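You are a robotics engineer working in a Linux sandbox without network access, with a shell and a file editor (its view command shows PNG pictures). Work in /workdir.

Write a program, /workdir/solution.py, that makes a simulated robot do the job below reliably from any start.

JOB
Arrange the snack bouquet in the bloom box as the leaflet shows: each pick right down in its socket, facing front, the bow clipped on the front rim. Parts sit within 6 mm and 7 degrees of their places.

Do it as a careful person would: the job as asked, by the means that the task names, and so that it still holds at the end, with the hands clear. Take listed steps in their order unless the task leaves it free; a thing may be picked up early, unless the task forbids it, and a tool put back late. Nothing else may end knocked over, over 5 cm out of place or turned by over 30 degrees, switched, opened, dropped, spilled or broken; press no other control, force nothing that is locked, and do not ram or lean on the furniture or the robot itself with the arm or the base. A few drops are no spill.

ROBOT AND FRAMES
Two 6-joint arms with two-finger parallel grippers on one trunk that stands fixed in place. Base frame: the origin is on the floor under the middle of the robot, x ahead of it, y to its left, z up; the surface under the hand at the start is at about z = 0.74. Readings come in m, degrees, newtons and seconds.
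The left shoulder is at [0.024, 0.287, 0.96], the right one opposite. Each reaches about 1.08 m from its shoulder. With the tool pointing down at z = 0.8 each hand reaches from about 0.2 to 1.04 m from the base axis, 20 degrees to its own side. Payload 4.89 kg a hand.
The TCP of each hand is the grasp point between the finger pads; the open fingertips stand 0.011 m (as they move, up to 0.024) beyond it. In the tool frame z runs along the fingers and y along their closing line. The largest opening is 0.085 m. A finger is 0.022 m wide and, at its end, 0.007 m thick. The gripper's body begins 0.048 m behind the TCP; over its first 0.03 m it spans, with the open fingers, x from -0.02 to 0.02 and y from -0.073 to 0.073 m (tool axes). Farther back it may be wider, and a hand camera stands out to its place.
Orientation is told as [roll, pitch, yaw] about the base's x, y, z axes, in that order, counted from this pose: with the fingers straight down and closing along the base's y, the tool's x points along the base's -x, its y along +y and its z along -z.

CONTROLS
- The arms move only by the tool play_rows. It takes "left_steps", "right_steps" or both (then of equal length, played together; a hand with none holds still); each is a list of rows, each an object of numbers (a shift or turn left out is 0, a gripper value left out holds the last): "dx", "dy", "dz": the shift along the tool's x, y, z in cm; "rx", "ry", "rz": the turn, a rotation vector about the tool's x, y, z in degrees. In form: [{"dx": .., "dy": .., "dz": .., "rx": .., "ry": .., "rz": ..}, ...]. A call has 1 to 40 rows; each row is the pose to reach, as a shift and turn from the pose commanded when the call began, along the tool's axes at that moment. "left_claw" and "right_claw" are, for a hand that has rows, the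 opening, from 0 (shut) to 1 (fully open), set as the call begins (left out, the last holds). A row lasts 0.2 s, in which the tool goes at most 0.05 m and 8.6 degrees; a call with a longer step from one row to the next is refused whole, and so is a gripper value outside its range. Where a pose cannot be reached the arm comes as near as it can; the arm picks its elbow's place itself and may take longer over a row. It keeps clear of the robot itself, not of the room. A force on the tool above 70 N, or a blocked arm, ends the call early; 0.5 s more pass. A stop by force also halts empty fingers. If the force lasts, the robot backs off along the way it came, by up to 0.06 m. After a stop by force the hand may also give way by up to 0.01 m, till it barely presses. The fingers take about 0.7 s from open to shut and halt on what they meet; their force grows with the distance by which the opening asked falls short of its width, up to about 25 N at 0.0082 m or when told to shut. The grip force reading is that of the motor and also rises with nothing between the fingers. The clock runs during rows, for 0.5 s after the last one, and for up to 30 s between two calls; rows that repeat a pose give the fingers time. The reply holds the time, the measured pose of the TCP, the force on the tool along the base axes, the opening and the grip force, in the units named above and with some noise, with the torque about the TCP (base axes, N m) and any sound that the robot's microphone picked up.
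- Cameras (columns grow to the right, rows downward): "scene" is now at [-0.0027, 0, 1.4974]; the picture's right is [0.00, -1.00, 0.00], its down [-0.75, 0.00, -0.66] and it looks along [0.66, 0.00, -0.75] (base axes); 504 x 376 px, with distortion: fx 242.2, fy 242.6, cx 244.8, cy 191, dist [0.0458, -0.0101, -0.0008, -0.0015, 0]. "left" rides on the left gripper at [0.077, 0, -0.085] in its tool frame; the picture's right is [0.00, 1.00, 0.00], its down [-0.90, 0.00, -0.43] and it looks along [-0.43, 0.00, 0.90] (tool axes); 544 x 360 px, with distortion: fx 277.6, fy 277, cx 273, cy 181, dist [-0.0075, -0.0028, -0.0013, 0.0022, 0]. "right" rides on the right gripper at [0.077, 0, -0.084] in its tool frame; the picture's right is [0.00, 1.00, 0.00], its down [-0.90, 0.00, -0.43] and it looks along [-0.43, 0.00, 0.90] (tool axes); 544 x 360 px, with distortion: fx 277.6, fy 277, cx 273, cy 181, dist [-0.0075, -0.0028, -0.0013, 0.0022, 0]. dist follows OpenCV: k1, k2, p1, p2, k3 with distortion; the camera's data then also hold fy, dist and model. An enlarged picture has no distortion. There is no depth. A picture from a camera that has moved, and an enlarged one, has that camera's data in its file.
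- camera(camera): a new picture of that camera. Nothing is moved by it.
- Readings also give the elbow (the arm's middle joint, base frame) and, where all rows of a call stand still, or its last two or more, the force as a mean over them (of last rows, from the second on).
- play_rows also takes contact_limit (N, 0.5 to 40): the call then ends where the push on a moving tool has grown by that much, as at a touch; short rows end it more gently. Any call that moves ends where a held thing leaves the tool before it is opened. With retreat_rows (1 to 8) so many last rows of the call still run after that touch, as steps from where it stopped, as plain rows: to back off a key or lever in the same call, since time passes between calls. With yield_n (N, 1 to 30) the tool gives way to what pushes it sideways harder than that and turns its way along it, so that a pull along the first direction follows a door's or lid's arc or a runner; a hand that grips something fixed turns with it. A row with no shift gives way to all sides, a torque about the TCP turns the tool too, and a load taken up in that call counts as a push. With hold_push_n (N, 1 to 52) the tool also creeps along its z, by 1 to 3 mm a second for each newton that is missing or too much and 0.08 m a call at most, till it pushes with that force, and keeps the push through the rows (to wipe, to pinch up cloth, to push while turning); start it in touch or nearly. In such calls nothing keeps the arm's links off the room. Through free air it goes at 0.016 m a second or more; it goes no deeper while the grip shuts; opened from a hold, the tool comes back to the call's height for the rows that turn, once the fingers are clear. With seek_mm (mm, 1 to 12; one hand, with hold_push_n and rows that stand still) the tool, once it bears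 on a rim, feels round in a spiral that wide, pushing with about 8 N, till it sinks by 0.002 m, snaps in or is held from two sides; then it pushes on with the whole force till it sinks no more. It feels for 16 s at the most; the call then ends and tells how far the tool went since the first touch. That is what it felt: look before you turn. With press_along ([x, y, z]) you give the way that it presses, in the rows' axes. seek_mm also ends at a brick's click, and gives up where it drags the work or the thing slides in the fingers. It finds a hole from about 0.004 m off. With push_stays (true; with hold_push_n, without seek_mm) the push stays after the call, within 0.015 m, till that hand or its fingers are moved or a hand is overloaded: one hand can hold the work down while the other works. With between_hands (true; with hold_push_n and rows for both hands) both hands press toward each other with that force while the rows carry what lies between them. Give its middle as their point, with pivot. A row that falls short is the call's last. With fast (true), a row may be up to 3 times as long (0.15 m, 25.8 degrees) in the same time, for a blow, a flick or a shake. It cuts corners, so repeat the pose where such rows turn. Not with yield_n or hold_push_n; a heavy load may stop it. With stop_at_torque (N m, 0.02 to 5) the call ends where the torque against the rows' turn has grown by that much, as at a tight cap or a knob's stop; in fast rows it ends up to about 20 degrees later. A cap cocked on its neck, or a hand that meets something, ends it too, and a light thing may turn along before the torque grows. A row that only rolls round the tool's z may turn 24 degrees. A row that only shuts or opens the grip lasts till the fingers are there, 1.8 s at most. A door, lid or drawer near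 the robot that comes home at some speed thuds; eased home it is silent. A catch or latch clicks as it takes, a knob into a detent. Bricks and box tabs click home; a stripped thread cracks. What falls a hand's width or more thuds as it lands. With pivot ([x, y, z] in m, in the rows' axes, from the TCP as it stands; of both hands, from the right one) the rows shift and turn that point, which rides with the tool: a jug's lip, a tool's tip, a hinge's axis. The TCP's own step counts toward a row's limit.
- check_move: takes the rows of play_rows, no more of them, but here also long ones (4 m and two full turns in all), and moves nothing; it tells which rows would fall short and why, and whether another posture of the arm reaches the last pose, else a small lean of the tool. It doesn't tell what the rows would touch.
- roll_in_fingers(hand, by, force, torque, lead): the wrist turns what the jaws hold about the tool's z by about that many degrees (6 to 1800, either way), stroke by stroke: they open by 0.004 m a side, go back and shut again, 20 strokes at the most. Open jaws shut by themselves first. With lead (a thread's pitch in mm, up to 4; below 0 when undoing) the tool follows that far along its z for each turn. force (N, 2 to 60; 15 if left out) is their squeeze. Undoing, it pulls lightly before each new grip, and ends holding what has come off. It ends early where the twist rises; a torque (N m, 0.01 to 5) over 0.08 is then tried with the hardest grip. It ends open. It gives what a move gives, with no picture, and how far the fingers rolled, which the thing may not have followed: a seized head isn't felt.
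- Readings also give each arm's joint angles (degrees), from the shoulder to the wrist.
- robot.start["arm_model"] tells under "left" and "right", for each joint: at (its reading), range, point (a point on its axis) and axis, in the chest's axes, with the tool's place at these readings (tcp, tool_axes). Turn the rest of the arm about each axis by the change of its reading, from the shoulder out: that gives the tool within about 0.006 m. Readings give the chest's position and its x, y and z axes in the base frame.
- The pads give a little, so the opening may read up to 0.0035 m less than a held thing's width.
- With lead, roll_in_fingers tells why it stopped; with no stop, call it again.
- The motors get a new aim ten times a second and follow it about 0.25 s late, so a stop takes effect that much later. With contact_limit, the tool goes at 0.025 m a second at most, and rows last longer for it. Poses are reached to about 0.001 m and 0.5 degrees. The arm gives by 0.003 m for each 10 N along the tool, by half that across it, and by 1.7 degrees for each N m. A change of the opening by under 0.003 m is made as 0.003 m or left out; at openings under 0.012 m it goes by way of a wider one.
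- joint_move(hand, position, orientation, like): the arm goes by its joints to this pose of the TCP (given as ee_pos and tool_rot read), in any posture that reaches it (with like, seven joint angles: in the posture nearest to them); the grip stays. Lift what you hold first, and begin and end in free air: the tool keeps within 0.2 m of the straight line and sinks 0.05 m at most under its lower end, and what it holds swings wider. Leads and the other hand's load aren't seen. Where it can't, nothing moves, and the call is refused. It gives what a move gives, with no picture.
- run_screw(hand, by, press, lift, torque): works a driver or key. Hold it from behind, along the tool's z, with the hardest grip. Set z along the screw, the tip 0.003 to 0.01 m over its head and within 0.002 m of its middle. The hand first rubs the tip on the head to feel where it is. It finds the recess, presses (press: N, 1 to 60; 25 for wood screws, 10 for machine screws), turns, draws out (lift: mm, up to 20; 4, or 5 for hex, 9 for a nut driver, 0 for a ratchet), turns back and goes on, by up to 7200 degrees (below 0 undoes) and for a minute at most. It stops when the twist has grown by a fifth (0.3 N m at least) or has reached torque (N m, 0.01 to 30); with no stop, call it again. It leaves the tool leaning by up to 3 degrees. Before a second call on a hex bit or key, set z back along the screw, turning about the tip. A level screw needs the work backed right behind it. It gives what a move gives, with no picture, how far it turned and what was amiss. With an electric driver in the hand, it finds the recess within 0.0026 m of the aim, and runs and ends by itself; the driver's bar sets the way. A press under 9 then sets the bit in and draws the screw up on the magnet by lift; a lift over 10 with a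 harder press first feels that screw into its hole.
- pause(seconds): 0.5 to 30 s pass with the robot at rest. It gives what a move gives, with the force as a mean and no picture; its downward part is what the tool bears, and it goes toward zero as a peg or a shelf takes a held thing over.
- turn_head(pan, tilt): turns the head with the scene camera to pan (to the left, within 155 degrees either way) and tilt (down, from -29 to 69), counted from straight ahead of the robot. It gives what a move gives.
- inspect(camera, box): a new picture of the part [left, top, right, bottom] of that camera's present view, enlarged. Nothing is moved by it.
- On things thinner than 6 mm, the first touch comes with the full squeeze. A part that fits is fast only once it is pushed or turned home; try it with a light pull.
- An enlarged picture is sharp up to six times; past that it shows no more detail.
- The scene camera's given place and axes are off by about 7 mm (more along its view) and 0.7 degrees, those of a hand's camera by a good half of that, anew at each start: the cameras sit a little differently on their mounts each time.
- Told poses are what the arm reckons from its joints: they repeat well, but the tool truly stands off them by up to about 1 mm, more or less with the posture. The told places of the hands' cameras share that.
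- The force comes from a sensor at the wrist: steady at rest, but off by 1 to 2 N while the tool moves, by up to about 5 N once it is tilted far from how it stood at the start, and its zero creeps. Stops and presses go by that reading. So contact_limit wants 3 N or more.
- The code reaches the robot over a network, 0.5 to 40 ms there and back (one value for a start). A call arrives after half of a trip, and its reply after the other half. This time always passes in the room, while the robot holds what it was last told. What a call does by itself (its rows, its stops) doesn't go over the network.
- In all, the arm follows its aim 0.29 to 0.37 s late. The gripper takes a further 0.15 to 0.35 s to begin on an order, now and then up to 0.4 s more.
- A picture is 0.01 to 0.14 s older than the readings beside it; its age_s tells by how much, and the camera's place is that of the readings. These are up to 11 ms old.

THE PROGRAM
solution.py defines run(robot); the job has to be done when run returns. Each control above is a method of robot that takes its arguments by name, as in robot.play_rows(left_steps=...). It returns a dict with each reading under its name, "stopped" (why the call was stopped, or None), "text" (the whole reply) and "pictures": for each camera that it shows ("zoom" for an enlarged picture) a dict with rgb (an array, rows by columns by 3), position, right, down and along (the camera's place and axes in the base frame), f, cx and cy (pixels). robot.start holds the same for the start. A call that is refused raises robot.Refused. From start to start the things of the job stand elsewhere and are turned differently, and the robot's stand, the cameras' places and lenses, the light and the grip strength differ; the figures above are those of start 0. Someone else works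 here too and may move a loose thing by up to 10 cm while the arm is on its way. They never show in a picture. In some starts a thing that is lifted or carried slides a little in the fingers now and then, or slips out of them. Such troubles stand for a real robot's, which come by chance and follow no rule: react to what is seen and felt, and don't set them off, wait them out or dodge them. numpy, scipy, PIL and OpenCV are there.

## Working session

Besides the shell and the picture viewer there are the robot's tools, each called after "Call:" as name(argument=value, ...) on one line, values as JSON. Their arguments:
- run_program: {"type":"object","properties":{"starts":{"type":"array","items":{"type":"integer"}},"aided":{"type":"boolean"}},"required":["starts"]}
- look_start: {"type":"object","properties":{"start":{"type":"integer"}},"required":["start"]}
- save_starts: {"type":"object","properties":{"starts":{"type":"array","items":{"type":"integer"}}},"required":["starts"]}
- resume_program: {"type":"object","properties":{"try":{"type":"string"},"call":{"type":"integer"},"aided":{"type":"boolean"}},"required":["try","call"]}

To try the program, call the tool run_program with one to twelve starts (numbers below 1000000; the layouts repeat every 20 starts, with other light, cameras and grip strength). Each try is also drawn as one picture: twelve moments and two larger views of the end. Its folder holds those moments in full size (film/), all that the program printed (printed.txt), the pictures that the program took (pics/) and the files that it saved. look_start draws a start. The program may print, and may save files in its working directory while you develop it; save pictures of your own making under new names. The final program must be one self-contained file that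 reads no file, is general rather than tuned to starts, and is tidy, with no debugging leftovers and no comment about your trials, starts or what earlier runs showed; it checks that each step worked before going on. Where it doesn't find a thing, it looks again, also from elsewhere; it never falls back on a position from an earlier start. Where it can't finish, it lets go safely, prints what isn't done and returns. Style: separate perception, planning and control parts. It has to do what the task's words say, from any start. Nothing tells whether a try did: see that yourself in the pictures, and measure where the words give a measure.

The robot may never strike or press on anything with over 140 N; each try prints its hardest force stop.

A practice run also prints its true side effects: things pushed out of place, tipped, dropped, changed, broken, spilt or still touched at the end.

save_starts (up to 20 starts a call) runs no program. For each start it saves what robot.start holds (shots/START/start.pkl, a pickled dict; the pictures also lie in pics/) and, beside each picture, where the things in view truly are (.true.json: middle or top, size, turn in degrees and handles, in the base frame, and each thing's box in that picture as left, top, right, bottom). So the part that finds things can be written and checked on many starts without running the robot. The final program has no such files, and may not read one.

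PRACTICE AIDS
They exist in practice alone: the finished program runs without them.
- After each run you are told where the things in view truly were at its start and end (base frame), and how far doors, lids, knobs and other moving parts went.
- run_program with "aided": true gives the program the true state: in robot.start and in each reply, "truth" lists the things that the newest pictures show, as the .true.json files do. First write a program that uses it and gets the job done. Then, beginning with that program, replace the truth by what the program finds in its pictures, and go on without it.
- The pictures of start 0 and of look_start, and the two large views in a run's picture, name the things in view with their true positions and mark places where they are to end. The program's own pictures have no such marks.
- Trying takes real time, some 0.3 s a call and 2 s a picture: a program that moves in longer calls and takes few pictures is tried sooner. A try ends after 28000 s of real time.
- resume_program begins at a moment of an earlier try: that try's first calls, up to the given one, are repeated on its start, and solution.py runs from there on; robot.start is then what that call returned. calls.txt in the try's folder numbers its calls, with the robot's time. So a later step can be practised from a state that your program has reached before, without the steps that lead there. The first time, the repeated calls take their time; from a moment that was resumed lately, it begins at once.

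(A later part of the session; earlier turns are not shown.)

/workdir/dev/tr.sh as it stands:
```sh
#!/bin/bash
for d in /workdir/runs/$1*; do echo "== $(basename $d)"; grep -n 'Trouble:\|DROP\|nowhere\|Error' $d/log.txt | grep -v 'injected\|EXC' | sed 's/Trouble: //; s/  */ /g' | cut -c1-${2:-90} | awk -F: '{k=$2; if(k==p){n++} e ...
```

Call:
run_program(starts=[108,109,110,111,112,113,114,115,116,117,118,119], aided=false)

```text
start 108: the program ran to its end; ended at 1924 s after 792 calls; force stops 0; side effects: none; picture: runs/035_start108/film.png
truly, at the start (base frame, m): bloom box middle [0.608, -0.002, 0.774], turned -122.0 degrees; pink daisy pick middle [0.559, -0.348, 0.801], turned -76.0 degrees; white daisy pick middle [0.594, -0.24, 0.801], turned -76.0 degrees; white daisy pick middle [0.617, -0.333, 0.801], turned -76.0 degrees; pink daisy pick middle [0.653, -0.226, 0.801], turned -76.0 degrees; owl pick middle [0.716, -0.21, 0.828], turned -76.0 degrees; greeting pick middle [0.681, -0.317, 0.823], turned -76.0 degrees; owl pick middle [0.739, -0.303, 0.828], turned -76.0 degrees; coconut pick middle [0.484, 0.298, 0.753], turned 58.0 degrees; wafer pick middle [0.61, 0.293, 0.848], turned -74.0 degrees; wafer pick middle [0.637, 0.201, 0.848], turned -74.0 degrees; coconut pick middle [0.58, 0.185, 0.837], turned -74.0 degrees; money pick middle [0.672, 0.311, 0.874], turned -74.0 degrees; money pick middle [0.699, 0.219, 0.874], turned -74.0 degrees; money pick middle [0.73, 0.328, 0.874], turned -74.0 degrees; clip-on bow middle [0.537, -0.254, 0.786], turned -76.0 degrees
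truly, at the end (base frame, m): bloom box middle [0.608, -0.004, 0.774], turned -122.0 degrees; pink daisy pick middle [0.608, 0.082, 0.821], turned -124.0 degrees; white daisy pick middle [0.557, -0.001, 0.823], turned -124.0 degrees; white daisy pick middle [0.582, 0.041, 0.823], turned -121.0 degrees; pink daisy pick middle [0.531, -0.043, 0.821], turned -122.0 degrees; owl pick middle [0.631, 0.058, 0.847], turned -120.0 degrees; greeting pick middle [0.597, 0.003, 0.845], turned -121.0 degrees; owl pick middle [0.563, -0.052, 0.847], turned -121.0 degrees; coconut pick middle [0.562, -0.093, 0.852], turned -120.0 degrees; wafer pick middle [0.635, 0.025, 0.869], turned -123.0 degrees; wafer pick middle [0.594, -0.041, 0.87], turned -123.0 degrees; coconut pick middle [0.667, 0.076, 0.852], turned -123.0 degrees; money pick middle [0.685, 0.046, 0.89], turned -123.0 degrees; money pick middle [0.641, -0.024, 0.896], turned -123.0 degrees; money pick middle [0.598, -0.094, 0.891], turned -122.0 degrees; clip-on bow middle [0.556, 0.028, 0.794], turned -122.0 degrees
END [] cpu 79

start 109: the program ran to its end; ended at 2142 s after 894 calls; force stops 0; side effects: none; picture: runs/035_start109/film.png
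truly, at the start (base frame, m): bloom box middle [0.692, -0.078, 0.774], turned -137.0 degrees; pink daisy pick middle [0.529, -0.372, 0.762], turned 102.0 degrees; white daisy pick middle [0.593, -0.303, 0.801], turned -100.0 degrees; white daisy pick middle [0.577, -0.397, 0.801], turned -100.0 degrees; pink daisy pick middle [0.631, -0.316, 0.762], turned 167.0 degrees; owl pick middle [0.717, -0.324, 0.828], turned -100.0 degrees; greeting pick middle [0.641, -0.409, 0.823], turned -100.0 degrees; owl pick middle [0.7, -0.419, 0.828], turned -100.0 degrees; coconut pick middle [0.587, 0.211, 0.754], turned 42.0 degrees; wafer pick middle [0.703, 0.202, 0.848], turned -97.0 degrees; wafer pick middle [0.691, 0.106, 0.848], turned -97.0 degrees; coconut pick middle [0.632, 0.114, 0.837], turned -97.0 degrees; money pick middle [0.766, 0.194, 0.874], turned -97.0 degrees; money pick middle [0.755, 0.099, 0.874], turned -97.0 degrees; money pick middle [0.826, 0.187, 0.874], turned -97.0 degrees; clip-on bow middle [0.536, -0.292, 0.786], turned -100.0 degrees
truly, at the end (base frame, m): bloom box middle [0.691, -0.079, 0.774], turned -137.0 degrees; pink daisy pick middle [0.606, -0.097, 0.821], turned -136.0 degrees; white daisy pick middle [0.678, -0.029, 0.823], turned -134.0 degrees; white daisy pick middle [0.642, -0.063, 0.823], turned -136.0 degrees; pink daisy pick middle [0.714, 0.004, 0.821], turned -135.0 degrees; owl pick middle [0.635, -0.114, 0.847], turned -137.0 degrees; greeting pick middle [0.682, -0.069, 0.845], turned -137.0 degrees; owl pick middle [0.729, -0.025, 0.848], turned -136.0 degrees; coconut pick middle [0.624, -0.153, 0.852], turned -135.0 degrees; wafer pick middle [0.725, -0.058, 0.87], turned -138.0 degrees; wafer pick middle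 [0.668, -0.112, 0.869], turned -137.0 degrees; coconut pick middle [0.769, -0.017, 0.852], turned -137.0 degrees; money pick middle [0.718, -0.107, 0.896], turned -138.0 degrees; money pick middle [0.778, -0.051, 0.89], turned -137.0 degrees; money pick middle [0.658, -0.164, 0.89], turned -136.0 degrees; clip-on bow middle [0.651, -0.034, 0.794], turned -137.0 degrees
END [] cpu 93

start 110: the program ran to its end; ended at 2112 s after 852 calls; force stops 0; side effects: none; picture: runs/035_start110/film.png
truly, at the start (base frame, m): bloom box middle [0.542, 0.105, 0.774], turned 43.0 degrees; pink daisy pick middle [0.48, -0.282, 0.762], turned 2.0 degrees; white daisy pick middle [0.516, -0.181, 0.801], turned -88.0 degrees; white daisy pick middle [0.52, -0.277, 0.801], turned -88.0 degrees; pink daisy pick middle [0.576, -0.178, 0.801], turned -88.0 degrees; owl pick middle [0.642, -0.176, 0.828], turned -88.0 degrees; greeting pick middle [0.586, -0.274, 0.823], turned -88.0 degrees; owl pick middle [0.646, -0.272, 0.828], turned -88.0 degrees; coconut pick middle [0.521, 0.383, 0.837], turned -93.0 degrees; wafer pick middle [0.581, 0.38, 0.848], turned -93.0 degrees; wafer pick middle [0.576, 0.285, 0.848], turned -93.0 degrees; coconut pick middle [0.517, 0.287, 0.837], turned -93.0 degrees; money pick middle [0.645, 0.377, 0.874], turned -93.0 degrees; money pick middle [0.64, 0.282, 0.874], turned -93.0 degrees; money pick middle [0.705, 0.375, 0.874], turned -93.0 degrees; clip-on bow middle [0.458, -0.183, 0.786], turned -88.0 degrees
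truly, at the end (base frame, m): bloom box middle [0.54, 0.106, 0.774], turned 43.0 degrees; pink daisy pick middle [0.624, 0.122, 0.821], turned 40.0 degrees; white daisy pick middle [0.552, 0.056, 0.823], turned 43.0 degrees; white daisy pick middle [0.588, 0.089, 0.823], turned 39.0 degrees; pink daisy pick middle [0.516, 0.023, 0.821], turned 45.0 degrees; owl pick middle [0.597, 0.14, 0.847], turned 43.0 degrees; greeting pick middle [0.548, 0.097, 0.845], turned 43.0 degrees; owl pick middle [0.501, 0.052, 0.847], turned 43.0 degrees; coconut pick middle [0.462, 0.044, 0.852], turned 42.0 degrees; wafer pick middle [0.506, 0.085, 0.869], turned 43.0 degrees; wafer pick middle [0.563, 0.138, 0.869], turned 42.0 degrees; coconut pick middle [0.608, 0.179, 0.852], turned 43.0 degrees; money pick middle [0.453, 0.078, 0.89], turned 43.0 degrees; money pick middle [0.514, 0.134, 0.896], turned 43.0 degrees; money pick middle [0.574, 0.19, 0.89], turned 42.0 degrees; clip-on bow middle [0.582, 0.062, 0.795], turned 42.0 degrees
END [] cpu 87

start 111: the program ran to its end; ended at 1694 s after 714 calls; force stops 0; side effects: none; picture: runs/035_start111/film.png
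truly, at the start (base frame, m): bloom box middle [0.604, -0.064, 0.774], turned -38.0 degrees; pink daisy pick middle [0.568, -0.462, 0.801], turned -64.0 degrees; white daisy pick middle [0.575, -0.35, 0.771], turned -46.0 degrees; white daisy pick middle [0.622, -0.435, 0.801], turned -64.0 degrees; pink daisy pick middle [0.633, -0.323, 0.801], turned -64.0 degrees; owl pick middle [0.692, -0.293, 0.828], turned -64.0 degrees; greeting pick middle [0.681, -0.406, 0.823], turned -64.0 degrees; owl pick middle [0.734, -0.379, 0.828], turned -64.0 degrees; coconut pick middle [0.573, 0.222, 0.837], turned -99.0 degrees; wafer pick middle [0.631, 0.213, 0.848], turned -99.0 degrees; wafer pick middle [0.617, 0.118, 0.848], turned -99.0 degrees; coconut pick middle [0.558, 0.127, 0.837], turned -99.0 degrees; money pick middle [0.695, 0.203, 0.874], turned -99.0 degrees; money pick middle [0.68, 0.108, 0.874], turned -99.0 degrees; money pick middle [0.754, 0.194, 0.874], turned -99.0 degrees; clip-on bow middle [0.527, -0.376, 0.786], turned -64.0 degrees
truly, at the end (base frame, m): bloom box middle [0.603, -0.062, 0.774], turned -38.0 degrees; pink daisy pick middle [0.517, -0.052, 0.821], turned -39.0 degrees; white daisy pick middle [0.594, -0.113, 0.823], turned -39.0 degrees; white daisy pick middle [0.555, -0.082, 0.823], turned -36.0 degrees; pink daisy pick middle [0.633, -0.143, 0.821], turned -40.0 degrees; owl pick middle [0.543, -0.032, 0.847], turned -38.0 degrees; greeting pick middle [0.595, -0.073, 0.845], turned -39.0 degrees; owl pick middle [0.646, -0.113, 0.847], turned -38.0 degrees; coconut pick middle [0.529, 0.006, 0.852], turned -40.0 degrees; wafer pick middle [0.577, -0.032, 0.869], turned -38.0 degrees; wafer pick middle [0.638, -0.08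, 0.869], turned -38.0 degrees; coconut pick middle [0.686, -0.117, 0.852], turned -38.0 degrees; money pick middle [0.562, 0.019, 0.89], turned -40.0 degrees; money pick middle [0.626, -0.032, 0.896], turned -38.0 degrees; money pick middle [0.691, -0.082, 0.89], turned -37.0 degrees; clip-on bow middle [0.565, -0.11, 0.795], turned -40.0 degrees
END [] cpu 58

start 112: the program ran to its end; ended at 1954 s after 796 calls; force stops 0; side effects: none; picture: runs/035_start112/film.png
truly, at the start (base frame, m): bloom box middle [0.571, -0.023, 0.774], turned 139.0 degrees; pink daisy pick middle [0.466, -0.261, 0.748], turned 172.0 degrees; white daisy pick middle [0.573, -0.191, 0.801], turned -98.0 degrees; white daisy pick middle [0.559, -0.286, 0.801], turned -98.0 degrees; pink daisy pick middle [0.632, -0.2, 0.801], turned -98.0 degrees; owl pick middle [0.697, -0.209, 0.828], turned -98.0 degrees; greeting pick middle [0.624, -0.295, 0.823], turned -98.0 degrees; owl pick middle [0.683, -0.304, 0.828], turned -98.0 degrees; coconut pick middle [0.501, 0.216, 0.761], turned 81.0 degrees; wafer pick middle [0.589, 0.243, 0.848], turned -88.0 degrees; wafer pick middle [0.592, 0.147, 0.848], turned -88.0 degrees; coconut pick middle [0.532, 0.145, 0.837], turned -88.0 degrees; money pick middle [0.653, 0.245, 0.874], turned -88.0 degrees; money pick middle [0.656, 0.149, 0.874], turned -88.0 degrees; money pick middle [0.713, 0.247, 0.874], turned -88.0 degrees; clip-on bow middle [0.515, -0.182, 0.786], turned -98.0 degrees
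truly, at the end (base frame, m): bloom box middle [0.568, -0.025, 0.774], turned 139.0 degrees; pink daisy pick middle [0.543, 0.058, 0.821], turned 139.0 degrees; white daisy pick middle [0.617, -0.007, 0.823], turned 142.0 degrees; white daisy pick middle [0.58, 0.025, 0.823], turned 137.0 degrees; pink daisy pick middle [0.653, -0.039, 0.821], turned 142.0 degrees; owl pick middle [0.528, 0.028, 0.847], turned 140.0 degrees; greeting pick middle [0.577, -0.015, 0.845], turned 140.0 degrees; owl pick middle [0.626, -0.058, 0.847], turned 140.0 degrees; coconut pick middle [0.488, 0.035, 0.851], turned 143.0 degrees; wafer pick middle [0.593, -0.056, 0.869], turned 137.0 degrees; wafer pick middle [0.534, -0.005, 0.869], turned 142.0 degrees; coconut pick middle [0.639, -0.097, 0.851], turned 135.0 degrees; money pick middle [0.605, -0.109, 0.89], turned 137.0 degrees; money pick middle [0.543, -0.055, 0.896], turned 138.0 degrees; money pick middle [0.481, 0.0, 0.89], turned 139.0 degrees; clip-on bow middle [0.609, 0.021, 0.794], turned 138.0 degrees
END [] cpu 72

start 113: the program ran to its end; ended at 1935 s after 789 calls; force stops 0; side effects: none; picture: runs/035_start113/film.png
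truly, at the start (base frame, m): bloom box middle [0.644, -0.098, 0.774], turned 107.0 degrees; pink daisy pick middle [0.62, -0.41, 0.748], turned -9.0 degrees; white daisy pick middle [0.704, -0.303, 0.801], turned -85.0 degrees; white daisy pick middle [0.712, -0.399, 0.801], turned -85.0 degrees; pink daisy pick middle [0.764, -0.298, 0.801], turned -85.0 degrees; owl pick middle [0.829, -0.293, 0.828], turned -85.0 degrees; greeting pick middle [0.778, -0.393, 0.823], turned -85.0 degrees; owl pick middle [0.838, -0.388, 0.828], turned -85.0 degrees; coconut pick middle [0.516, 0.196, 0.837], turned -85.0 degrees; wafer pick middle [0.576, 0.201, 0.848], turned -85.0 degrees; wafer pick middle [0.584, 0.105, 0.848], turned -85.0 degrees; coconut pick middle [0.525, 0.1, 0.837], turned -85.0 degrees; money pick middle [0.639, 0.207, 0.874], turned -85.0 degrees; money pick middle [0.648, 0.111, 0.874], turned -85.0 degrees; money pick middle [0.699, 0.212, 0.874], turned -85.0 degrees; clip-on bow middle [0.646, -0.308, 0.786], turned -85.0 degrees
truly, at the end (base frame, m): bloom box middle [0.643, -0.097, 0.774], turned 107.0 degrees; pink daisy pick middle [0.666, -0.014, 0.821], turned 102.0 degrees; white daisy pick middle [0.694, -0.108, 0.823], turned 109.0 degrees; white daisy pick middle [0.679, -0.061, 0.823], turned 106.0 degrees; pink daisy pick middle [0.708, -0.155, 0.821], turned 104.0 degrees; owl pick middle [0.637, -0.031, 0.847], turned 107.0 degrees; greeting pick middle [0.656, -0.093, 0.845], turned 107.0 degrees; owl pick middle [0.675, -0.155, 0.847], turned 107.0 degrees; coconut pick middle [0.608, -0.004, 0.852], turned 107.0 degrees; wafer pick middle [0.625, -0.062, 0.869], turned 105.0 degrees; wafer pick middle [0.647, -0.136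, 0.869], turned 107.0 degrees; coconut pick middle [0.665, -0.194, 0.852], turned 106.0 degrees; money pick middle [0.607, -0.108, 0.896], turned 106.0 degrees; money pick middle [0.63, -0.187, 0.89], turned 108.0 degrees; money pick middle [0.583, -0.03, 0.891], turned 106.0 degrees; clip-on bow middle [0.701, -0.079, 0.794], turned 107.0 degrees
END [] cpu 78

start 114: the program ran to its end; ended at 2519 s after 1006 calls; force stops 0; side effects: none; picture: runs/035_start114/film.png
truly, at the start (base frame, m): bloom box middle [0.63, 0.051, 0.774], turned 66.0 degrees; pink daisy pick middle [0.612, -0.321, 0.801], turned -90.0 degrees; white daisy pick middle [0.672, -0.225, 0.801], turned -90.0 degrees; white daisy pick middle [0.65, -0.316, 0.762], turned -160.0 degrees; pink daisy pick middle [0.732, -0.225, 0.801], turned -90.0 degrees; owl pick middle [0.798, -0.225, 0.828], turned -90.0 degrees; greeting pick middle [0.738, -0.321, 0.823], turned -90.0 degrees; owl pick middle [0.797, -0.321, 0.828], turned -90.0 degrees; coconut pick middle [0.531, 0.386, 0.747], turned 21.0 degrees; wafer pick middle [0.64, 0.364, 0.848], turned -85.0 degrees; wafer pick middle [0.648, 0.268, 0.848], turned -85.0 degrees; coconut pick middle [0.59, 0.204, 0.747], turned -90.0 degrees; money pick middle [0.703, 0.369, 0.874], turned -85.0 degrees; money pick middle [0.712, 0.273, 0.874], turned -85.0 degrees; money pick middle [0.763, 0.374, 0.874], turned -85.0 degrees; clip-on bow middle [0.613, -0.225, 0.786], turned -90.0 degrees
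truly, at the end (base frame, m): bloom box middle [0.628, 0.052, 0.774], turned 66.0 degrees; pink daisy pick middle [0.639, -0.034, 0.821], turned 70.0 degrees; white daisy pick middle [0.659, 0.011, 0.823], turned 65.0 degrees; white daisy pick middle [0.679, 0.056, 0.823], turned 67.0 degrees; pink daisy pick middle [0.699, 0.101, 0.821], turned 69.0 degrees; owl pick middle [0.666, 0.105, 0.847], turned 66.0 degrees; greeting pick middle [0.64, 0.046, 0.845], turned 66.0 degrees; owl pick middle [0.614, -0.013, 0.847], turned 67.0 degrees; coconut pick middle [0.661, 0.146, 0.852], turned 65.0 degrees; wafer pick middle [0.605, 0.019, 0.869], turned 64.0 degrees; wafer pick middle [0.637, 0.09, 0.869], turned 66.0 degrees; coconut pick middle [0.58, -0.036, 0.852], turned 66.0 degrees; money pick middle [0.559, -0.009, 0.89], turned 65.0 degrees; money pick middle [0.592, 0.067, 0.896], turned 65.0 degrees; money pick middle [0.626, 0.143, 0.89], turned 66.0 degrees; clip-on bow middle [0.684, 0.029, 0.794], turned 66.0 degrees
END [] cpu 148

start 115: the program ran to its end; ended at 1693 s after 713 calls; force stops 0; side effects: none; picture: runs/035_start115/film.png
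truly, at the start (base frame, m): bloom box middle [0.481, 0.085, 0.774], turned 163.0 degrees; pink daisy pick middle [0.45, -0.263, 0.801], turned -93.0 degrees; white daisy pick middle [0.516, -0.171, 0.801], turned -93.0 degrees; white daisy pick middle [0.51, -0.267, 0.801], turned -93.0 degrees; pink daisy pick middle [0.576, -0.174, 0.801], turned -93.0 degrees; owl pick middle [0.641, -0.178, 0.828], turned -93.0 degrees; greeting pick middle [0.576, -0.27, 0.823], turned -93.0 degrees; owl pick middle [0.636, -0.274, 0.828], turned -93.0 degrees; coconut pick middle [0.399, 0.386, 0.837], turned -88.0 degrees; wafer pick middle [0.458, 0.388, 0.848], turned -88.0 degrees; wafer pick middle [0.462, 0.292, 0.848], turned -88.0 degrees; coconut pick middle [0.402, 0.29, 0.837], turned -88.0 degrees; money pick middle [0.522, 0.39, 0.874], turned -88.0 degrees; money pick middle [0.526, 0.294, 0.874], turned -88.0 degrees; money pick middle [0.582, 0.393, 0.874], turned -88.0 degrees; clip-on bow middle [0.457, -0.167, 0.786], turned -93.0 degrees
truly, at the end (base frame, m): bloom box middle [0.48, 0.084, 0.774], turned 163.0 degrees; pink daisy pick middle [0.564, 0.105, 0.821], turned 164.0 degrees; white daisy pick middle [0.518, 0.12, 0.823], turned 163.0 degrees; white daisy pick middle [0.471, 0.134, 0.823], turned 159.0 degrees; pink daisy pick middle [0.424, 0.149, 0.821], turned 164.0 degrees; owl pick middle [0.423, 0.116, 0.847], turned 163.0 degrees; greeting pick middle [0.485, 0.097, 0.845], turned 163.0 degrees; owl pick middle [0.546, 0.077, 0.847], turned 165.0 degrees; coconut pick middle [0.573, 0.046, 0.852], turned 160.0 degrees; wafer pick middle [0.516, 0.064, 0.869], turned 160.0 degrees; wafer pick middle [0.441, 0.088, 0.869], turned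 165.0 degrees; coconut pick middle [0.383, 0.106, 0.852], turned 166.0 degrees; money pick middle [0.547, 0.021, 0.89], turned 162.0 degrees; money pick middle [0.469, 0.045, 0.896], turned 163.0 degrees; money pick middle [0.389, 0.072, 0.89], turned 165.0 degrees; clip-on bow middle [0.502, 0.141, 0.795], turned 163.0 degrees
END [] cpu 53

start 116: the program ran to its end; ended at 2292 s after 952 calls; force stops 0; side effects: none; picture: runs/035_start116/film.png
truly, at the start (base frame, m): bloom box middle [0.582, 0.037, 0.774], turned -18.0 degrees; pink daisy pick middle [0.446, -0.289, 0.801], turned -75.0 degrees; white daisy pick middle [0.479, -0.181, 0.801], turned -75.0 degrees; white daisy pick middle [0.504, -0.273, 0.801], turned -75.0 degrees; pink daisy pick middle [0.553, -0.161, 0.771], turned 112.0 degrees; owl pick middle [0.601, -0.148, 0.828], turned -75.0 degrees; greeting pick middle [0.568, -0.256, 0.823], turned -75.0 degrees; owl pick middle [0.626, -0.24, 0.828], turned -75.0 degrees; coconut pick middle [0.591, 0.324, 0.76], turned 133.0 degrees; wafer pick middle [0.576, 0.279, 0.848], turned -82.0 degrees; wafer pick middle [0.59, 0.184, 0.848], turned -82.0 degrees; coconut pick middle [0.531, 0.175, 0.837], turned -82.0 degrees; money pick middle [0.639, 0.288, 0.874], turned -82.0 degrees; money pick middle [0.653, 0.193, 0.874], turned -82.0 degrees; money pick middle [0.699, 0.296, 0.874], turned -82.0 degrees; clip-on bow middle [0.423, -0.196, 0.786], turned -75.0 degrees
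truly, at the end (base frame, m): bloom box middle [0.58, 0.037, 0.774], turned -18.0 degrees; pink daisy pick middle [0.496, 0.017, 0.821], turned -18.0 degrees; white daisy pick middle [0.542, 0.002, 0.823], turned -18.0 degrees; white daisy pick middle [0.589, -0.013, 0.824], turned -22.0 degrees; pink daisy pick middle [0.636, -0.028, 0.821], turned -22.0 degrees; owl pick middle [0.514, 0.044, 0.847], turned -18.0 degrees; greeting pick middle [0.576, 0.025, 0.845], turned -18.0 degrees; owl pick middle [0.638, 0.005, 0.847], turned -18.0 degrees; coconut pick middle [0.677, 0.014, 0.852], turned -16.0 degrees; wafer pick middle [0.545, 0.056, 0.869], turned -18.0 degrees; wafer pick middle [0.619, 0.033, 0.87], turned -21.0 degrees; coconut pick middle [0.489, 0.075, 0.852], turned -17.0 degrees; money pick middle [0.514, 0.099, 0.89], turned -18.0 degrees; money pick middle [0.592, 0.073, 0.896], turned -19.0 degrees; money pick middle [0.671, 0.048, 0.89], turned -20.0 degrees; clip-on bow middle [0.562, -0.021, 0.794], turned -19.0 degrees
END [] cpu 100

start 117: the program ran to its end; ended at 1770 s after 742 calls; force stops 0; side effects: none; picture: runs/035_start117/film.png
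truly, at the start (base frame, m): bloom box middle [0.714, 0.047, 0.774], turned 7.0 degrees; pink daisy pick middle [0.635, -0.232, 0.801], turned -91.0 degrees; white daisy pick middle [0.698, -0.137, 0.801], turned -91.0 degrees; white daisy pick middle [0.695, -0.233, 0.801], turned -91.0 degrees; pink daisy pick middle [0.758, -0.139, 0.801], turned -91.0 degrees; owl pick middle [0.823, -0.14, 0.828], turned -91.0 degrees; greeting pick middle [0.761, -0.235, 0.823], turned -91.0 degrees; owl pick middle [0.821, -0.236, 0.828], turned -91.0 degrees; coconut pick middle [0.519, 0.269, 0.837], turned -78.0 degrees; wafer pick middle [0.578, 0.281, 0.848], turned -78.0 degrees; wafer pick middle [0.597, 0.187, 0.848], turned -78.0 degrees; coconut pick middle [0.538, 0.175, 0.837], turned -78.0 degrees; money pick middle [0.64, 0.294, 0.874], turned -78.0 degrees; money pick middle [0.659, 0.2, 0.874], turned -78.0 degrees; money pick middle [0.699, 0.306, 0.874], turned -78.0 degrees; clip-on bow middle [0.639, -0.136, 0.786], turned -91.0 degrees
truly, at the end (base frame, m): bloom box middle [0.712, 0.05, 0.774], turned 7.0 degrees; pink daisy pick middle [0.644, -0.003, 0.821], turned 2.0 degrees; white daisy pick middle [0.693, 0.003, 0.823], turned 7.0 degrees; white daisy pick middle [0.741, 0.008, 0.823], turned 3.0 degrees; pink daisy pick middle [0.791, 0.014, 0.821], turned 11.0 degrees; owl pick middle [0.778, 0.045, 0.847], turned 5.0 degrees; greeting pick middle [0.714, 0.037, 0.845], turned 7.0 degrees; owl pick middle [0.649, 0.03, 0.848], turned 6.0 degrees; coconut pick middle [0.612, 0.048, 0.852], turned 6.0 degrees; wafer pick middle [0.673, 0.055, 0.87], turned 6.0 degrees; wafer pick middle [0.75, 0.063, 0.869], turned 8.0 degrees; coconut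 pick middle [0.81, 0.071, 0.852], turned 7.0 degrees; money pick middle [0.625, 0.081, 0.89], turned 6.0 degrees; money pick middle [0.708, 0.09, 0.896], turned 6.0 degrees; money pick middle [0.79, 0.099, 0.89], turned 4.0 degrees; clip-on bow middle [0.722, -0.01, 0.796], turned 6.0 degrees
END [] cpu 61

start 118: the program ran to its end; ended at 1576 s after 683 calls; force stops 0; side effects: none; picture: runs/035_start118/film.png
truly, at the start (base frame, m): bloom box middle [0.585, -0.068, 0.774], turned -88.0 degrees; pink daisy pick middle [0.528, -0.38, 0.801], turned -91.0 degrees; white daisy pick middle [0.589, -0.285, 0.801], turned -91.0 degrees; white daisy pick middle [0.588, -0.381, 0.801], turned -91.0 degrees; pink daisy pick middle [0.649, -0.285, 0.801], turned -91.0 degrees; owl pick middle [0.715, -0.286, 0.828], turned -91.0 degrees; greeting pick middle [0.654, -0.381, 0.823], turned -91.0 degrees; owl pick middle [0.714, -0.382, 0.828], turned -91.0 degrees; coconut pick middle [0.514, 0.208, 0.837], turned -88.0 degrees; wafer pick middle [0.573, 0.21, 0.848], turned -88.0 degrees; wafer pick middle [0.576, 0.114, 0.848], turned -88.0 degrees; coconut pick middle [0.516, 0.112, 0.837], turned -88.0 degrees; money pick middle [0.637, 0.212, 0.874], turned -88.0 degrees; money pick middle [0.64, 0.116, 0.874], turned -88.0 degrees; money pick middle [0.697, 0.213, 0.874], turned -88.0 degrees; clip-on bow middle [0.53, -0.284, 0.786], turned -91.0 degrees
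truly, at the end (base frame, m): bloom box middle [0.586, -0.069, 0.774], turned -88.0 degrees; pink daisy pick middle [0.538, 0.003, 0.821], turned -90.0 degrees; white daisy pick middle [0.54, -0.046, 0.823], turned -85.0 degrees; white daisy pick middle [0.541, -0.095, 0.823], turned -90.0 degrees; pink daisy pick middle [0.543, -0.144, 0.821], turned -85.0 degrees; owl pick middle [0.575, -0.134, 0.847], turned -88.0 degrees; greeting pick middle [0.572, -0.069, 0.845], turned -86.0 degrees; owl pick middle [0.57, -0.004, 0.847], turned -87.0 degrees; coconut pick middle [0.59, 0.031, 0.852], turned -89.0 degrees; wafer pick middle [0.592, -0.03, 0.869], turned -89.0 degrees; wafer pick middle [0.595, -0.107, 0.869], turned -89.0 degrees; coconut pick middle [0.597, -0.168, 0.852], turned -85.0 degrees; money pick middle [0.621, 0.015, 0.89], turned -89.0 degrees; money pick middle [0.624, -0.069, 0.896], turned -89.0 degrees; money pick middle [0.627, -0.151, 0.89], turned -88.0 degrees; clip-on bow middle [0.525, -0.072, 0.795], turned -87.0 degrees
END [] cpu 47

start 119: the program ran to its end; ended at 1905 s after 767 calls; force stops 0; side effects: none; picture: runs/035_start119/film.png
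truly, at the start (base frame, m): bloom box middle [0.561, 0.147, 0.774], turned 150.0 degrees; pink daisy pick middle [0.415, -0.165, 0.801], turned -95.0 degrees; white daisy pick middle [0.484, -0.074, 0.801], turned -95.0 degrees; white daisy pick middle [0.475, -0.17, 0.801], turned -95.0 degrees; pink daisy pick middle [0.543, -0.08, 0.801], turned -95.0 degrees; owl pick middle [0.609, -0.086, 0.828], turned -95.0 degrees; greeting pick middle [0.541, -0.176, 0.823], turned -95.0 degrees; owl pick middle [0.6, -0.181, 0.828], turned -95.0 degrees; coconut pick middle [0.516, 0.42, 0.837], turned -93.0 degrees; wafer pick middle [0.576, 0.418, 0.848], turned -93.0 degrees; wafer pick middle [0.571, 0.321, 0.848], turned -93.0 degrees; coconut pick middle [0.534, 0.379, 0.761], turned -79.0 degrees; money pick middle [0.64, 0.415, 0.874], turned -93.0 degrees; money pick middle [0.635, 0.319, 0.874], turned -93.0 degrees; money pick middle [0.7, 0.412, 0.874], turned -93.0 degrees; clip-on bow middle [0.425, -0.069, 0.786], turned -95.0 degrees
truly, at the end (base frame, m): bloom box middle [0.558, 0.146, 0.774], turned 150.0 degrees; pink daisy pick middle [0.644, 0.149, 0.821], turned 152.0 degrees; white daisy pick middle [0.602, 0.173, 0.823], turned 148.0 degrees; white daisy pick middle [0.559, 0.198, 0.823], turned 148.0 degrees; pink daisy pick middle [0.517, 0.222, 0.821], turned 152.0 degrees; owl pick middle [0.509, 0.19, 0.848], turned 151.0 degrees; greeting pick middle [0.565, 0.158, 0.845], turned 149.0 degrees; owl pick middle [0.621, 0.125, 0.847], turned 150.0 degrees; coconut pick middle [0.64, 0.09, 0.852], turned 150.0 degrees; wafer pick middle [0.588, 0.12, 0.869], turned 149.0 degrees; wafer pick middle [0.521, 0.159, 0.87], turned 149.0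 degrees; coconut pick middle [0.468, 0.189, 0.852], turned 150.0 degrees; money pick middle [0.61, 0.071, 0.89], turned 150.0 degrees; money pick middle [0.539, 0.113, 0.896], turned 150.0 degrees; money pick middle [0.468, 0.154, 0.89], turned 150.0 degrees; clip-on bow middle [0.59, 0.198, 0.795], turned 149.0 degrees
END [] cpu 71
```

```bash
cd /workdir; diff -r src dev/src_run035 && echo "src = run 035"; ls runs | tail -3; ls runs/035_start113 | grep -v '^v[0-9]'; cut -c1-200 runs/035_start113/printed.txt | head; bash dev/tr.sh 035 110; grep -c SOUND runs/035*/log.txt | sed 's/runs\/035_//; s/\/log.txt//' | tr '\n' ' '
```

```text
src = run 035
035_start117
035_start118
035_start119
calls.txt
end.pk
film
film.png
log.txt
pics
printed.txt
solution.py
END [] cpu 78
== 035_start108
50:stopped in row 7 (right hand): the held thing left the tool; the commanded pose is now the measured one.
78:stopped in row 4 (left hand): the held thing left the tool; the commanded pose is now the measured one.
289:the fingers did not close on the coconut.
== 035_start109
28:the fingers did not close on the pink daisy. x2
122:the pink daisy did not go into its seat.
313:the fingers did not close on the coconut.
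451:the money did not go into its seat. x2
== 035_start110
28:the fingers did not close on the pink daisy.
146:stopped in row 11 (right hand): the held thing left the tool; the commanded pose is now the measured one.
210:the greeting has slid in the fingers.
320:the coconut has slid in the fingers.
421:stopped in row 16 (left hand): the held thing left the tool; the commanded pose is now the measured one.
== 035_start111
50:the fingers did not close on the white daisy.
== 035_start112
28:the fingers did not close on the pink daisy.
261:the fingers did not close on the coconut.
323:the coconut has slid in the fingers.
457:the bow did not go home.
== 035_start113
28:the fingers did not close on the pink daisy. x3
280:the wafer did not go into its seat.
== 035_start114
70:the fingers did not close on the white daisy. x2
124:the fingers met something on their way to the white daisy.
199:stopped in row 10 (right hand): the held thing left the tool; the commanded pose is now the measured one.
261:stopped in row 9 (right hand): the held thing left the tool; the commanded pose is now the measured one.
362:the fingers did not close on the coconut. x2
393:stopped in row 9 (left hand): the held thing left the tool; the commanded pose is now the measured one.
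== 035_start115
206:the wafer did not go into its seat.
225:the wafer has slid in the fingers.
307:the coconut has slid in the fingers.
443:the bow did not go home.
== 035_start116
93:the fingers did not close on the pink daisy.
162:the owl did not go into its seat.
170:stopped in row 5 (right hand): the held thing left the tool; the commanded pose is now the measured one.
315:the fingers did not close on the coconut.
338:the coconut did not go into its seat.
499:stopped in row 9 (right hand): the held thing left the tool; the commanded pose is now the measured one.
== 035_start117
71:stopped in row 13 (right hand): the held thing left the tool; the commanded pose is now the measured one.
366:the money did not go into its seat.
== 035_start118
== 035_start119
252:the fingers did not close on the coconut.
309:stopped in row 16 (left hand): the held thing left the tool; the commanded pose is now the measured one.
353:the money did not go into its seat.
start108:0 start109:0 start110:1 start111:0 start112:0 start113:0 start114:3 start115:0 start116:2 start117:0 start118:0 start119:0 
```

```bash
cd /workdir && sed -n 1,55p src/20_models.py; sed -n 104,189p src/20_models.py
```

```text
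# ======================================================================================
# Models: the things of the job and the robot (their figures are in millimetres)
# ======================================================================================

TABLE = 0.74


def spots(x, y, z):
    return np.array(list(itertools.product(np.atleast_1d(x), np.atleast_1d(y), np.atleast_1d(z))), float) * MM


def ring(x, y, z):
    """Points round a level rectangle."""
    along = np.linspace(-0.8, 0.8, 5)
    return np.concatenate([spots(x * along, (-y, y), z), spots((-x, x), y * along, z)])


def circle(radius, y, z, count=8):
    """Points round the y axis, at the height z."""
    return apply(shift(z=z * MM) @ turn("y", np.arange(count) * 360 / count), spots(radius, y, 0))[:, 0]


def border(x, low, high):
    """Points round an upright card."""
    return np.vstack([spots((-x, x), -2, np.linspace(low, high, 7)[1:-1]), spots((-x / 2, x / 2), -2, (low, high))])


@dataclass(frozen=True, eq=False)
class Model:
    name: str
    solids: Solids
    pattern: list      # of (colour or colours from the front and the back, whether it is wanted there, points)


@dataclass(frozen=True, eq=False)
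class Part(Model):
    head: np.ndarray   # points in the head
    foot: np.ndarray   # points in what goes into the seat
    signs: list        # the entries of a pattern that tell whether the part stands in a seat
    hold: np.ndarray   # the point that comes between the pads
    thickness: float   # in the grip
    opening: float     # of the fingers on their way to it
    give: float        # the share of its width that it keeps in a grip
    way_in: tuple      # poses in the seat's frame: well clear of it, just over it, and halfway in


@dataclass(frozen=True, eq=False)
class Pick(Part):
    """A pick's origin is its tip; z runs to its head and its front looks along -y."""
    colour: str        # of the stick
    bare: float        # length of the stick below the head


               ("clip", False, beyond[4:]), ("clip", False, np.vstack([spots((-7, 7), 8, 6), spots((-20, 20), -9, 3), spots(0, -9, -31)])),
               (("edge", "clip"), True, circle(5, -15, -17)), (("yellow", "edge"), False, spots((-4, 4), 3.7, (-10, -5)))]
    head = spots((-20, -8, 0, 8, 20), -10, (-17, -11))
    return Part("bow", solids, pattern, head, spots((-8, 8), (-2, 3), (-16, -8, 0)), [("clip", True, head)],
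                np.array([0, -5.5, -19]) * MM, 55 * MM, 72 * MM, 1.0,
                (shift(0, -0.02, 0.021), shift(0, 0.0007, 0.02), shift(0, 0.0007, 0.004)))


BOW = make_bow()


def socket_at(x, row, lean):
    return shift(x * MM, (26 * row - 39) * MM, 37.7 * MM) @ turn("y", np.sign(x) * lean)


# The leaflet's steps: which part goes where in the box, whose front looks along -y.
RIM = shift(0, -54.5 * MM, 68 * MM)
LEAFLET = [
    [(PINK_DAISY, socket_at(-58, 0, 20)), (WHITE_DAISY, socket_at(-20, 0, 6)),
     (WHITE_DAISY, socket_at(20, 0, 6)), (PINK_DAISY, socket_at(58, 0, 20))],
    [(OWL, socket_at(-45, 1, 16)), (GREETING, socket_at(0, 1, 0)), (OWL, socket_at(45, 1, 16))],
    [(WAFER, socket_at(-24, 2, 9)), (WAFER, socket_at(24, 2, 9)),
     (COCONUT, socket_at(-66, 2, 24)), (COCONUT, socket_at(66, 2, 24))],
    [(MONEY, socket_at(-46, 3, 18)), (MONEY, socket_at(0, 3, 0)), (MONEY, socket_at(46, 3, 18))],
    [(BOW, RIM)],
]
SOCKETS = [seat for step in LEAFLET[:-1] for _, seat in step]
BOX = Model(
    "bloom box",
    join(block(95, (53 * s, 56 * s), (36, 68), "box") + block((92 * s, 95 * s), 53, (36, 68), "box") for s in (-1, 1))
    + block(95, 56, (1, 35.9), "box") + block(95.3, 56.3, (0, 9)) + block(92, 53, (35, 36))
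    + join(block(6.35, 3.7, (-4, 27.8), "socket").at(seat) for seat in SOCKETS),
    [("box", True, ring(93.5, 54.5, 60)), ("box", False, ring(70, 35, 66)), ("box", False, ring(112, 73, 0)),
     ("holder", True, np.concatenate([apply(seat, spots(0, 0, (16, 24))) for seat in SOCKETS]))])


def make_rack(name, columns):
    """A rack, and what stands in it from front to back in its left and right column."""
    places = [(kind, shift(x * MM, (60 * row - 90) * MM, (60.5 if kind is BOW else 16) * MM))
              for x, column in zip((-48, 48), columns) for row, kind in enumerate(column)]
    sockets = [seat for kind, seat in places if kind is not BOW]
    solids = block(84.2, 111.3, (0, 14), "wood") + join(block(6.3, 3.7, (-3, 18.5), "holder").at(s) for s in sockets)
    solids += join(block(15, 1.5, (-44, 0)).at(seat) for kind, seat in places if kind is BOW)
    pattern = [("wood", True, np.concatenate([ring(75, 102, 14), spots((-20, 20), (-60, 0, 60), 14)])),
               ("wood", False, ring(97, 124, 7)),
               ("wood", False, np.concatenate([apply(seat, spots(0, 0, (4, 14))) for seat in sockets]))]
    return Model(name, solids, pattern), places


RACKS = [make_rack("flower rack", [(BOW, WHITE_DAISY, PINK_DAISY, OWL), (PINK_DAISY, WHITE_DAISY, GREETING, OWL)]),
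         make_rack("snack rack", [(COCONUT, WAFER, MONEY, MONEY), (COCONUT, WAFER, MONEY)])]

FULL_GAP = 0.085
NUMB = 5 * MM  # the margin round the wrist, its camera and the links, whose touches are not felt
DOWN = turn("y", 180)
CAMERA = shift(0.0775, 0, -0.085) @ turn("y", -25.6) @ turn("z", 90)


def fingertip(gap):
    """How far the fingertips stand beyond the TCP."""
    return (np.sqrt(57.15 ** 2 - (gap / MM / 2 - 5) ** 2) - 32) * MM


def link(start, end, width, thickness):
    """A bar between two points of the tool's y-z plane."""
    dy, dz = np.subtract(end, start)
    bar = block(width, thickness, (0, np.hypot(dy, dz) + thickness))
    return bar.at(shift(0, start[0] * MM, start[1] * MM) @ turn("x", np.degrees(np.arctan2(-dy, dz))))


def gripper(gap):
    pad, tip = gap / MM / 2, fingertip(gap) / MM
    knuckle = np.interp(pad, (0, 15, 42.5), (56, 61, 65)), np.interp(pad, (0, 15, 42.5), (-62, -69, -85))
    finger = (block(11, (pad, pad + 7), (tip - 8, tip)) + block(11, (pad, pad + 11), (tip - 22, tip - 8))
              + block(12, (pad, pad + 15), (tip - 48, tip - 22)) + link(knuckle, (pad + 22, tip - 46), 14, 7)
              + link((12.7, -77), (pad + 7.7, tip - 46), 19.5, 6) + link((31, -88), knuckle, 14, 8))
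    numb = (block(42, 42, (-304, -76)) + block((-55, -30), 18, (-121, -84))
            + block((66, 100), 15, (-116, -82)) + block((37, 70), 8, (-130, -100)))
    return finger + finger.at(turn("z", 180)) + block(20, 44, (-101, -48)) + numb.grown(NUMB)


def jaws(gap):
    """The space between the pads."""
    return block(9, gap / MM / 2, fingertip(gap) / MM - np.array([35, 1]))
```

```bash
cd /workdir; cat build.sh; ls; ls src dev; wc -l src/*; diff -r src dev/src_run035 && echo same
```

```text
#!/bin/bash
# build.sh [dev main file]: without argument the final program
cd /workdir
if [ -z "$1" ]; then cat src/*.py > solution.py; else cat src/*.py dev/hooks.py dev/$1.py > solution.py; fi
python3 dev/names.py; python3 -c "import ast;ast.parse(open('solution.py').read())"; wc -l solution.py
build.sh
dev
m0.png
m1.png
pics
runs
shots
solution.py
src
start0
tab.py
v.png
v2.png
dev:
_res.py
ba.npy
ba.py
base.py
chroma.py
cls.py
collect.py
ed.py
exp_bow.py
exp_probe.py
fitbox.py
gauges.pk
gauges.py
geo.py
geofit.py
go_exit.py
go_fill.py
go_step.py
hooks.py
inject.py
kin.py
l.sh
lib.py
main_bow.py
main_check.py
main_loose.py
main_moved.py
main_over.py
main_stress.py
main_survey.py
main_try.py
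mk_routes.py
mkres.py
names.py
rectp.py
routes.pk
sl.sh
src_run020
src_run025
src_run026
src_run028
src_run029
src_run031
src_run032
src_run035
static.py
t_audit.py
t_bias.py
t_bow.py
t_bowres.py
t_carry.py
t_clip.py
t_direct.py
t_drops.py
t_feas.py
t_held.py
t_loose.py
t_miss.py
t_moved.py
t_pinched.py
t_pinched.sh
t_plan.py
t_pres.py
t_press.py
t_routes.py
t_scene.py
t_study.py
tr.sh
v.py
v_held.py

src:
10_geometry.py
20_models.py
30_perception.py
40_planning.py
50_control.py
   171 src/10_geometry.py
   257 src/20_models.py
   437 src/30_perception.py
   483 src/40_planning.py
   818 src/50_control.py
  2166 total
same
```

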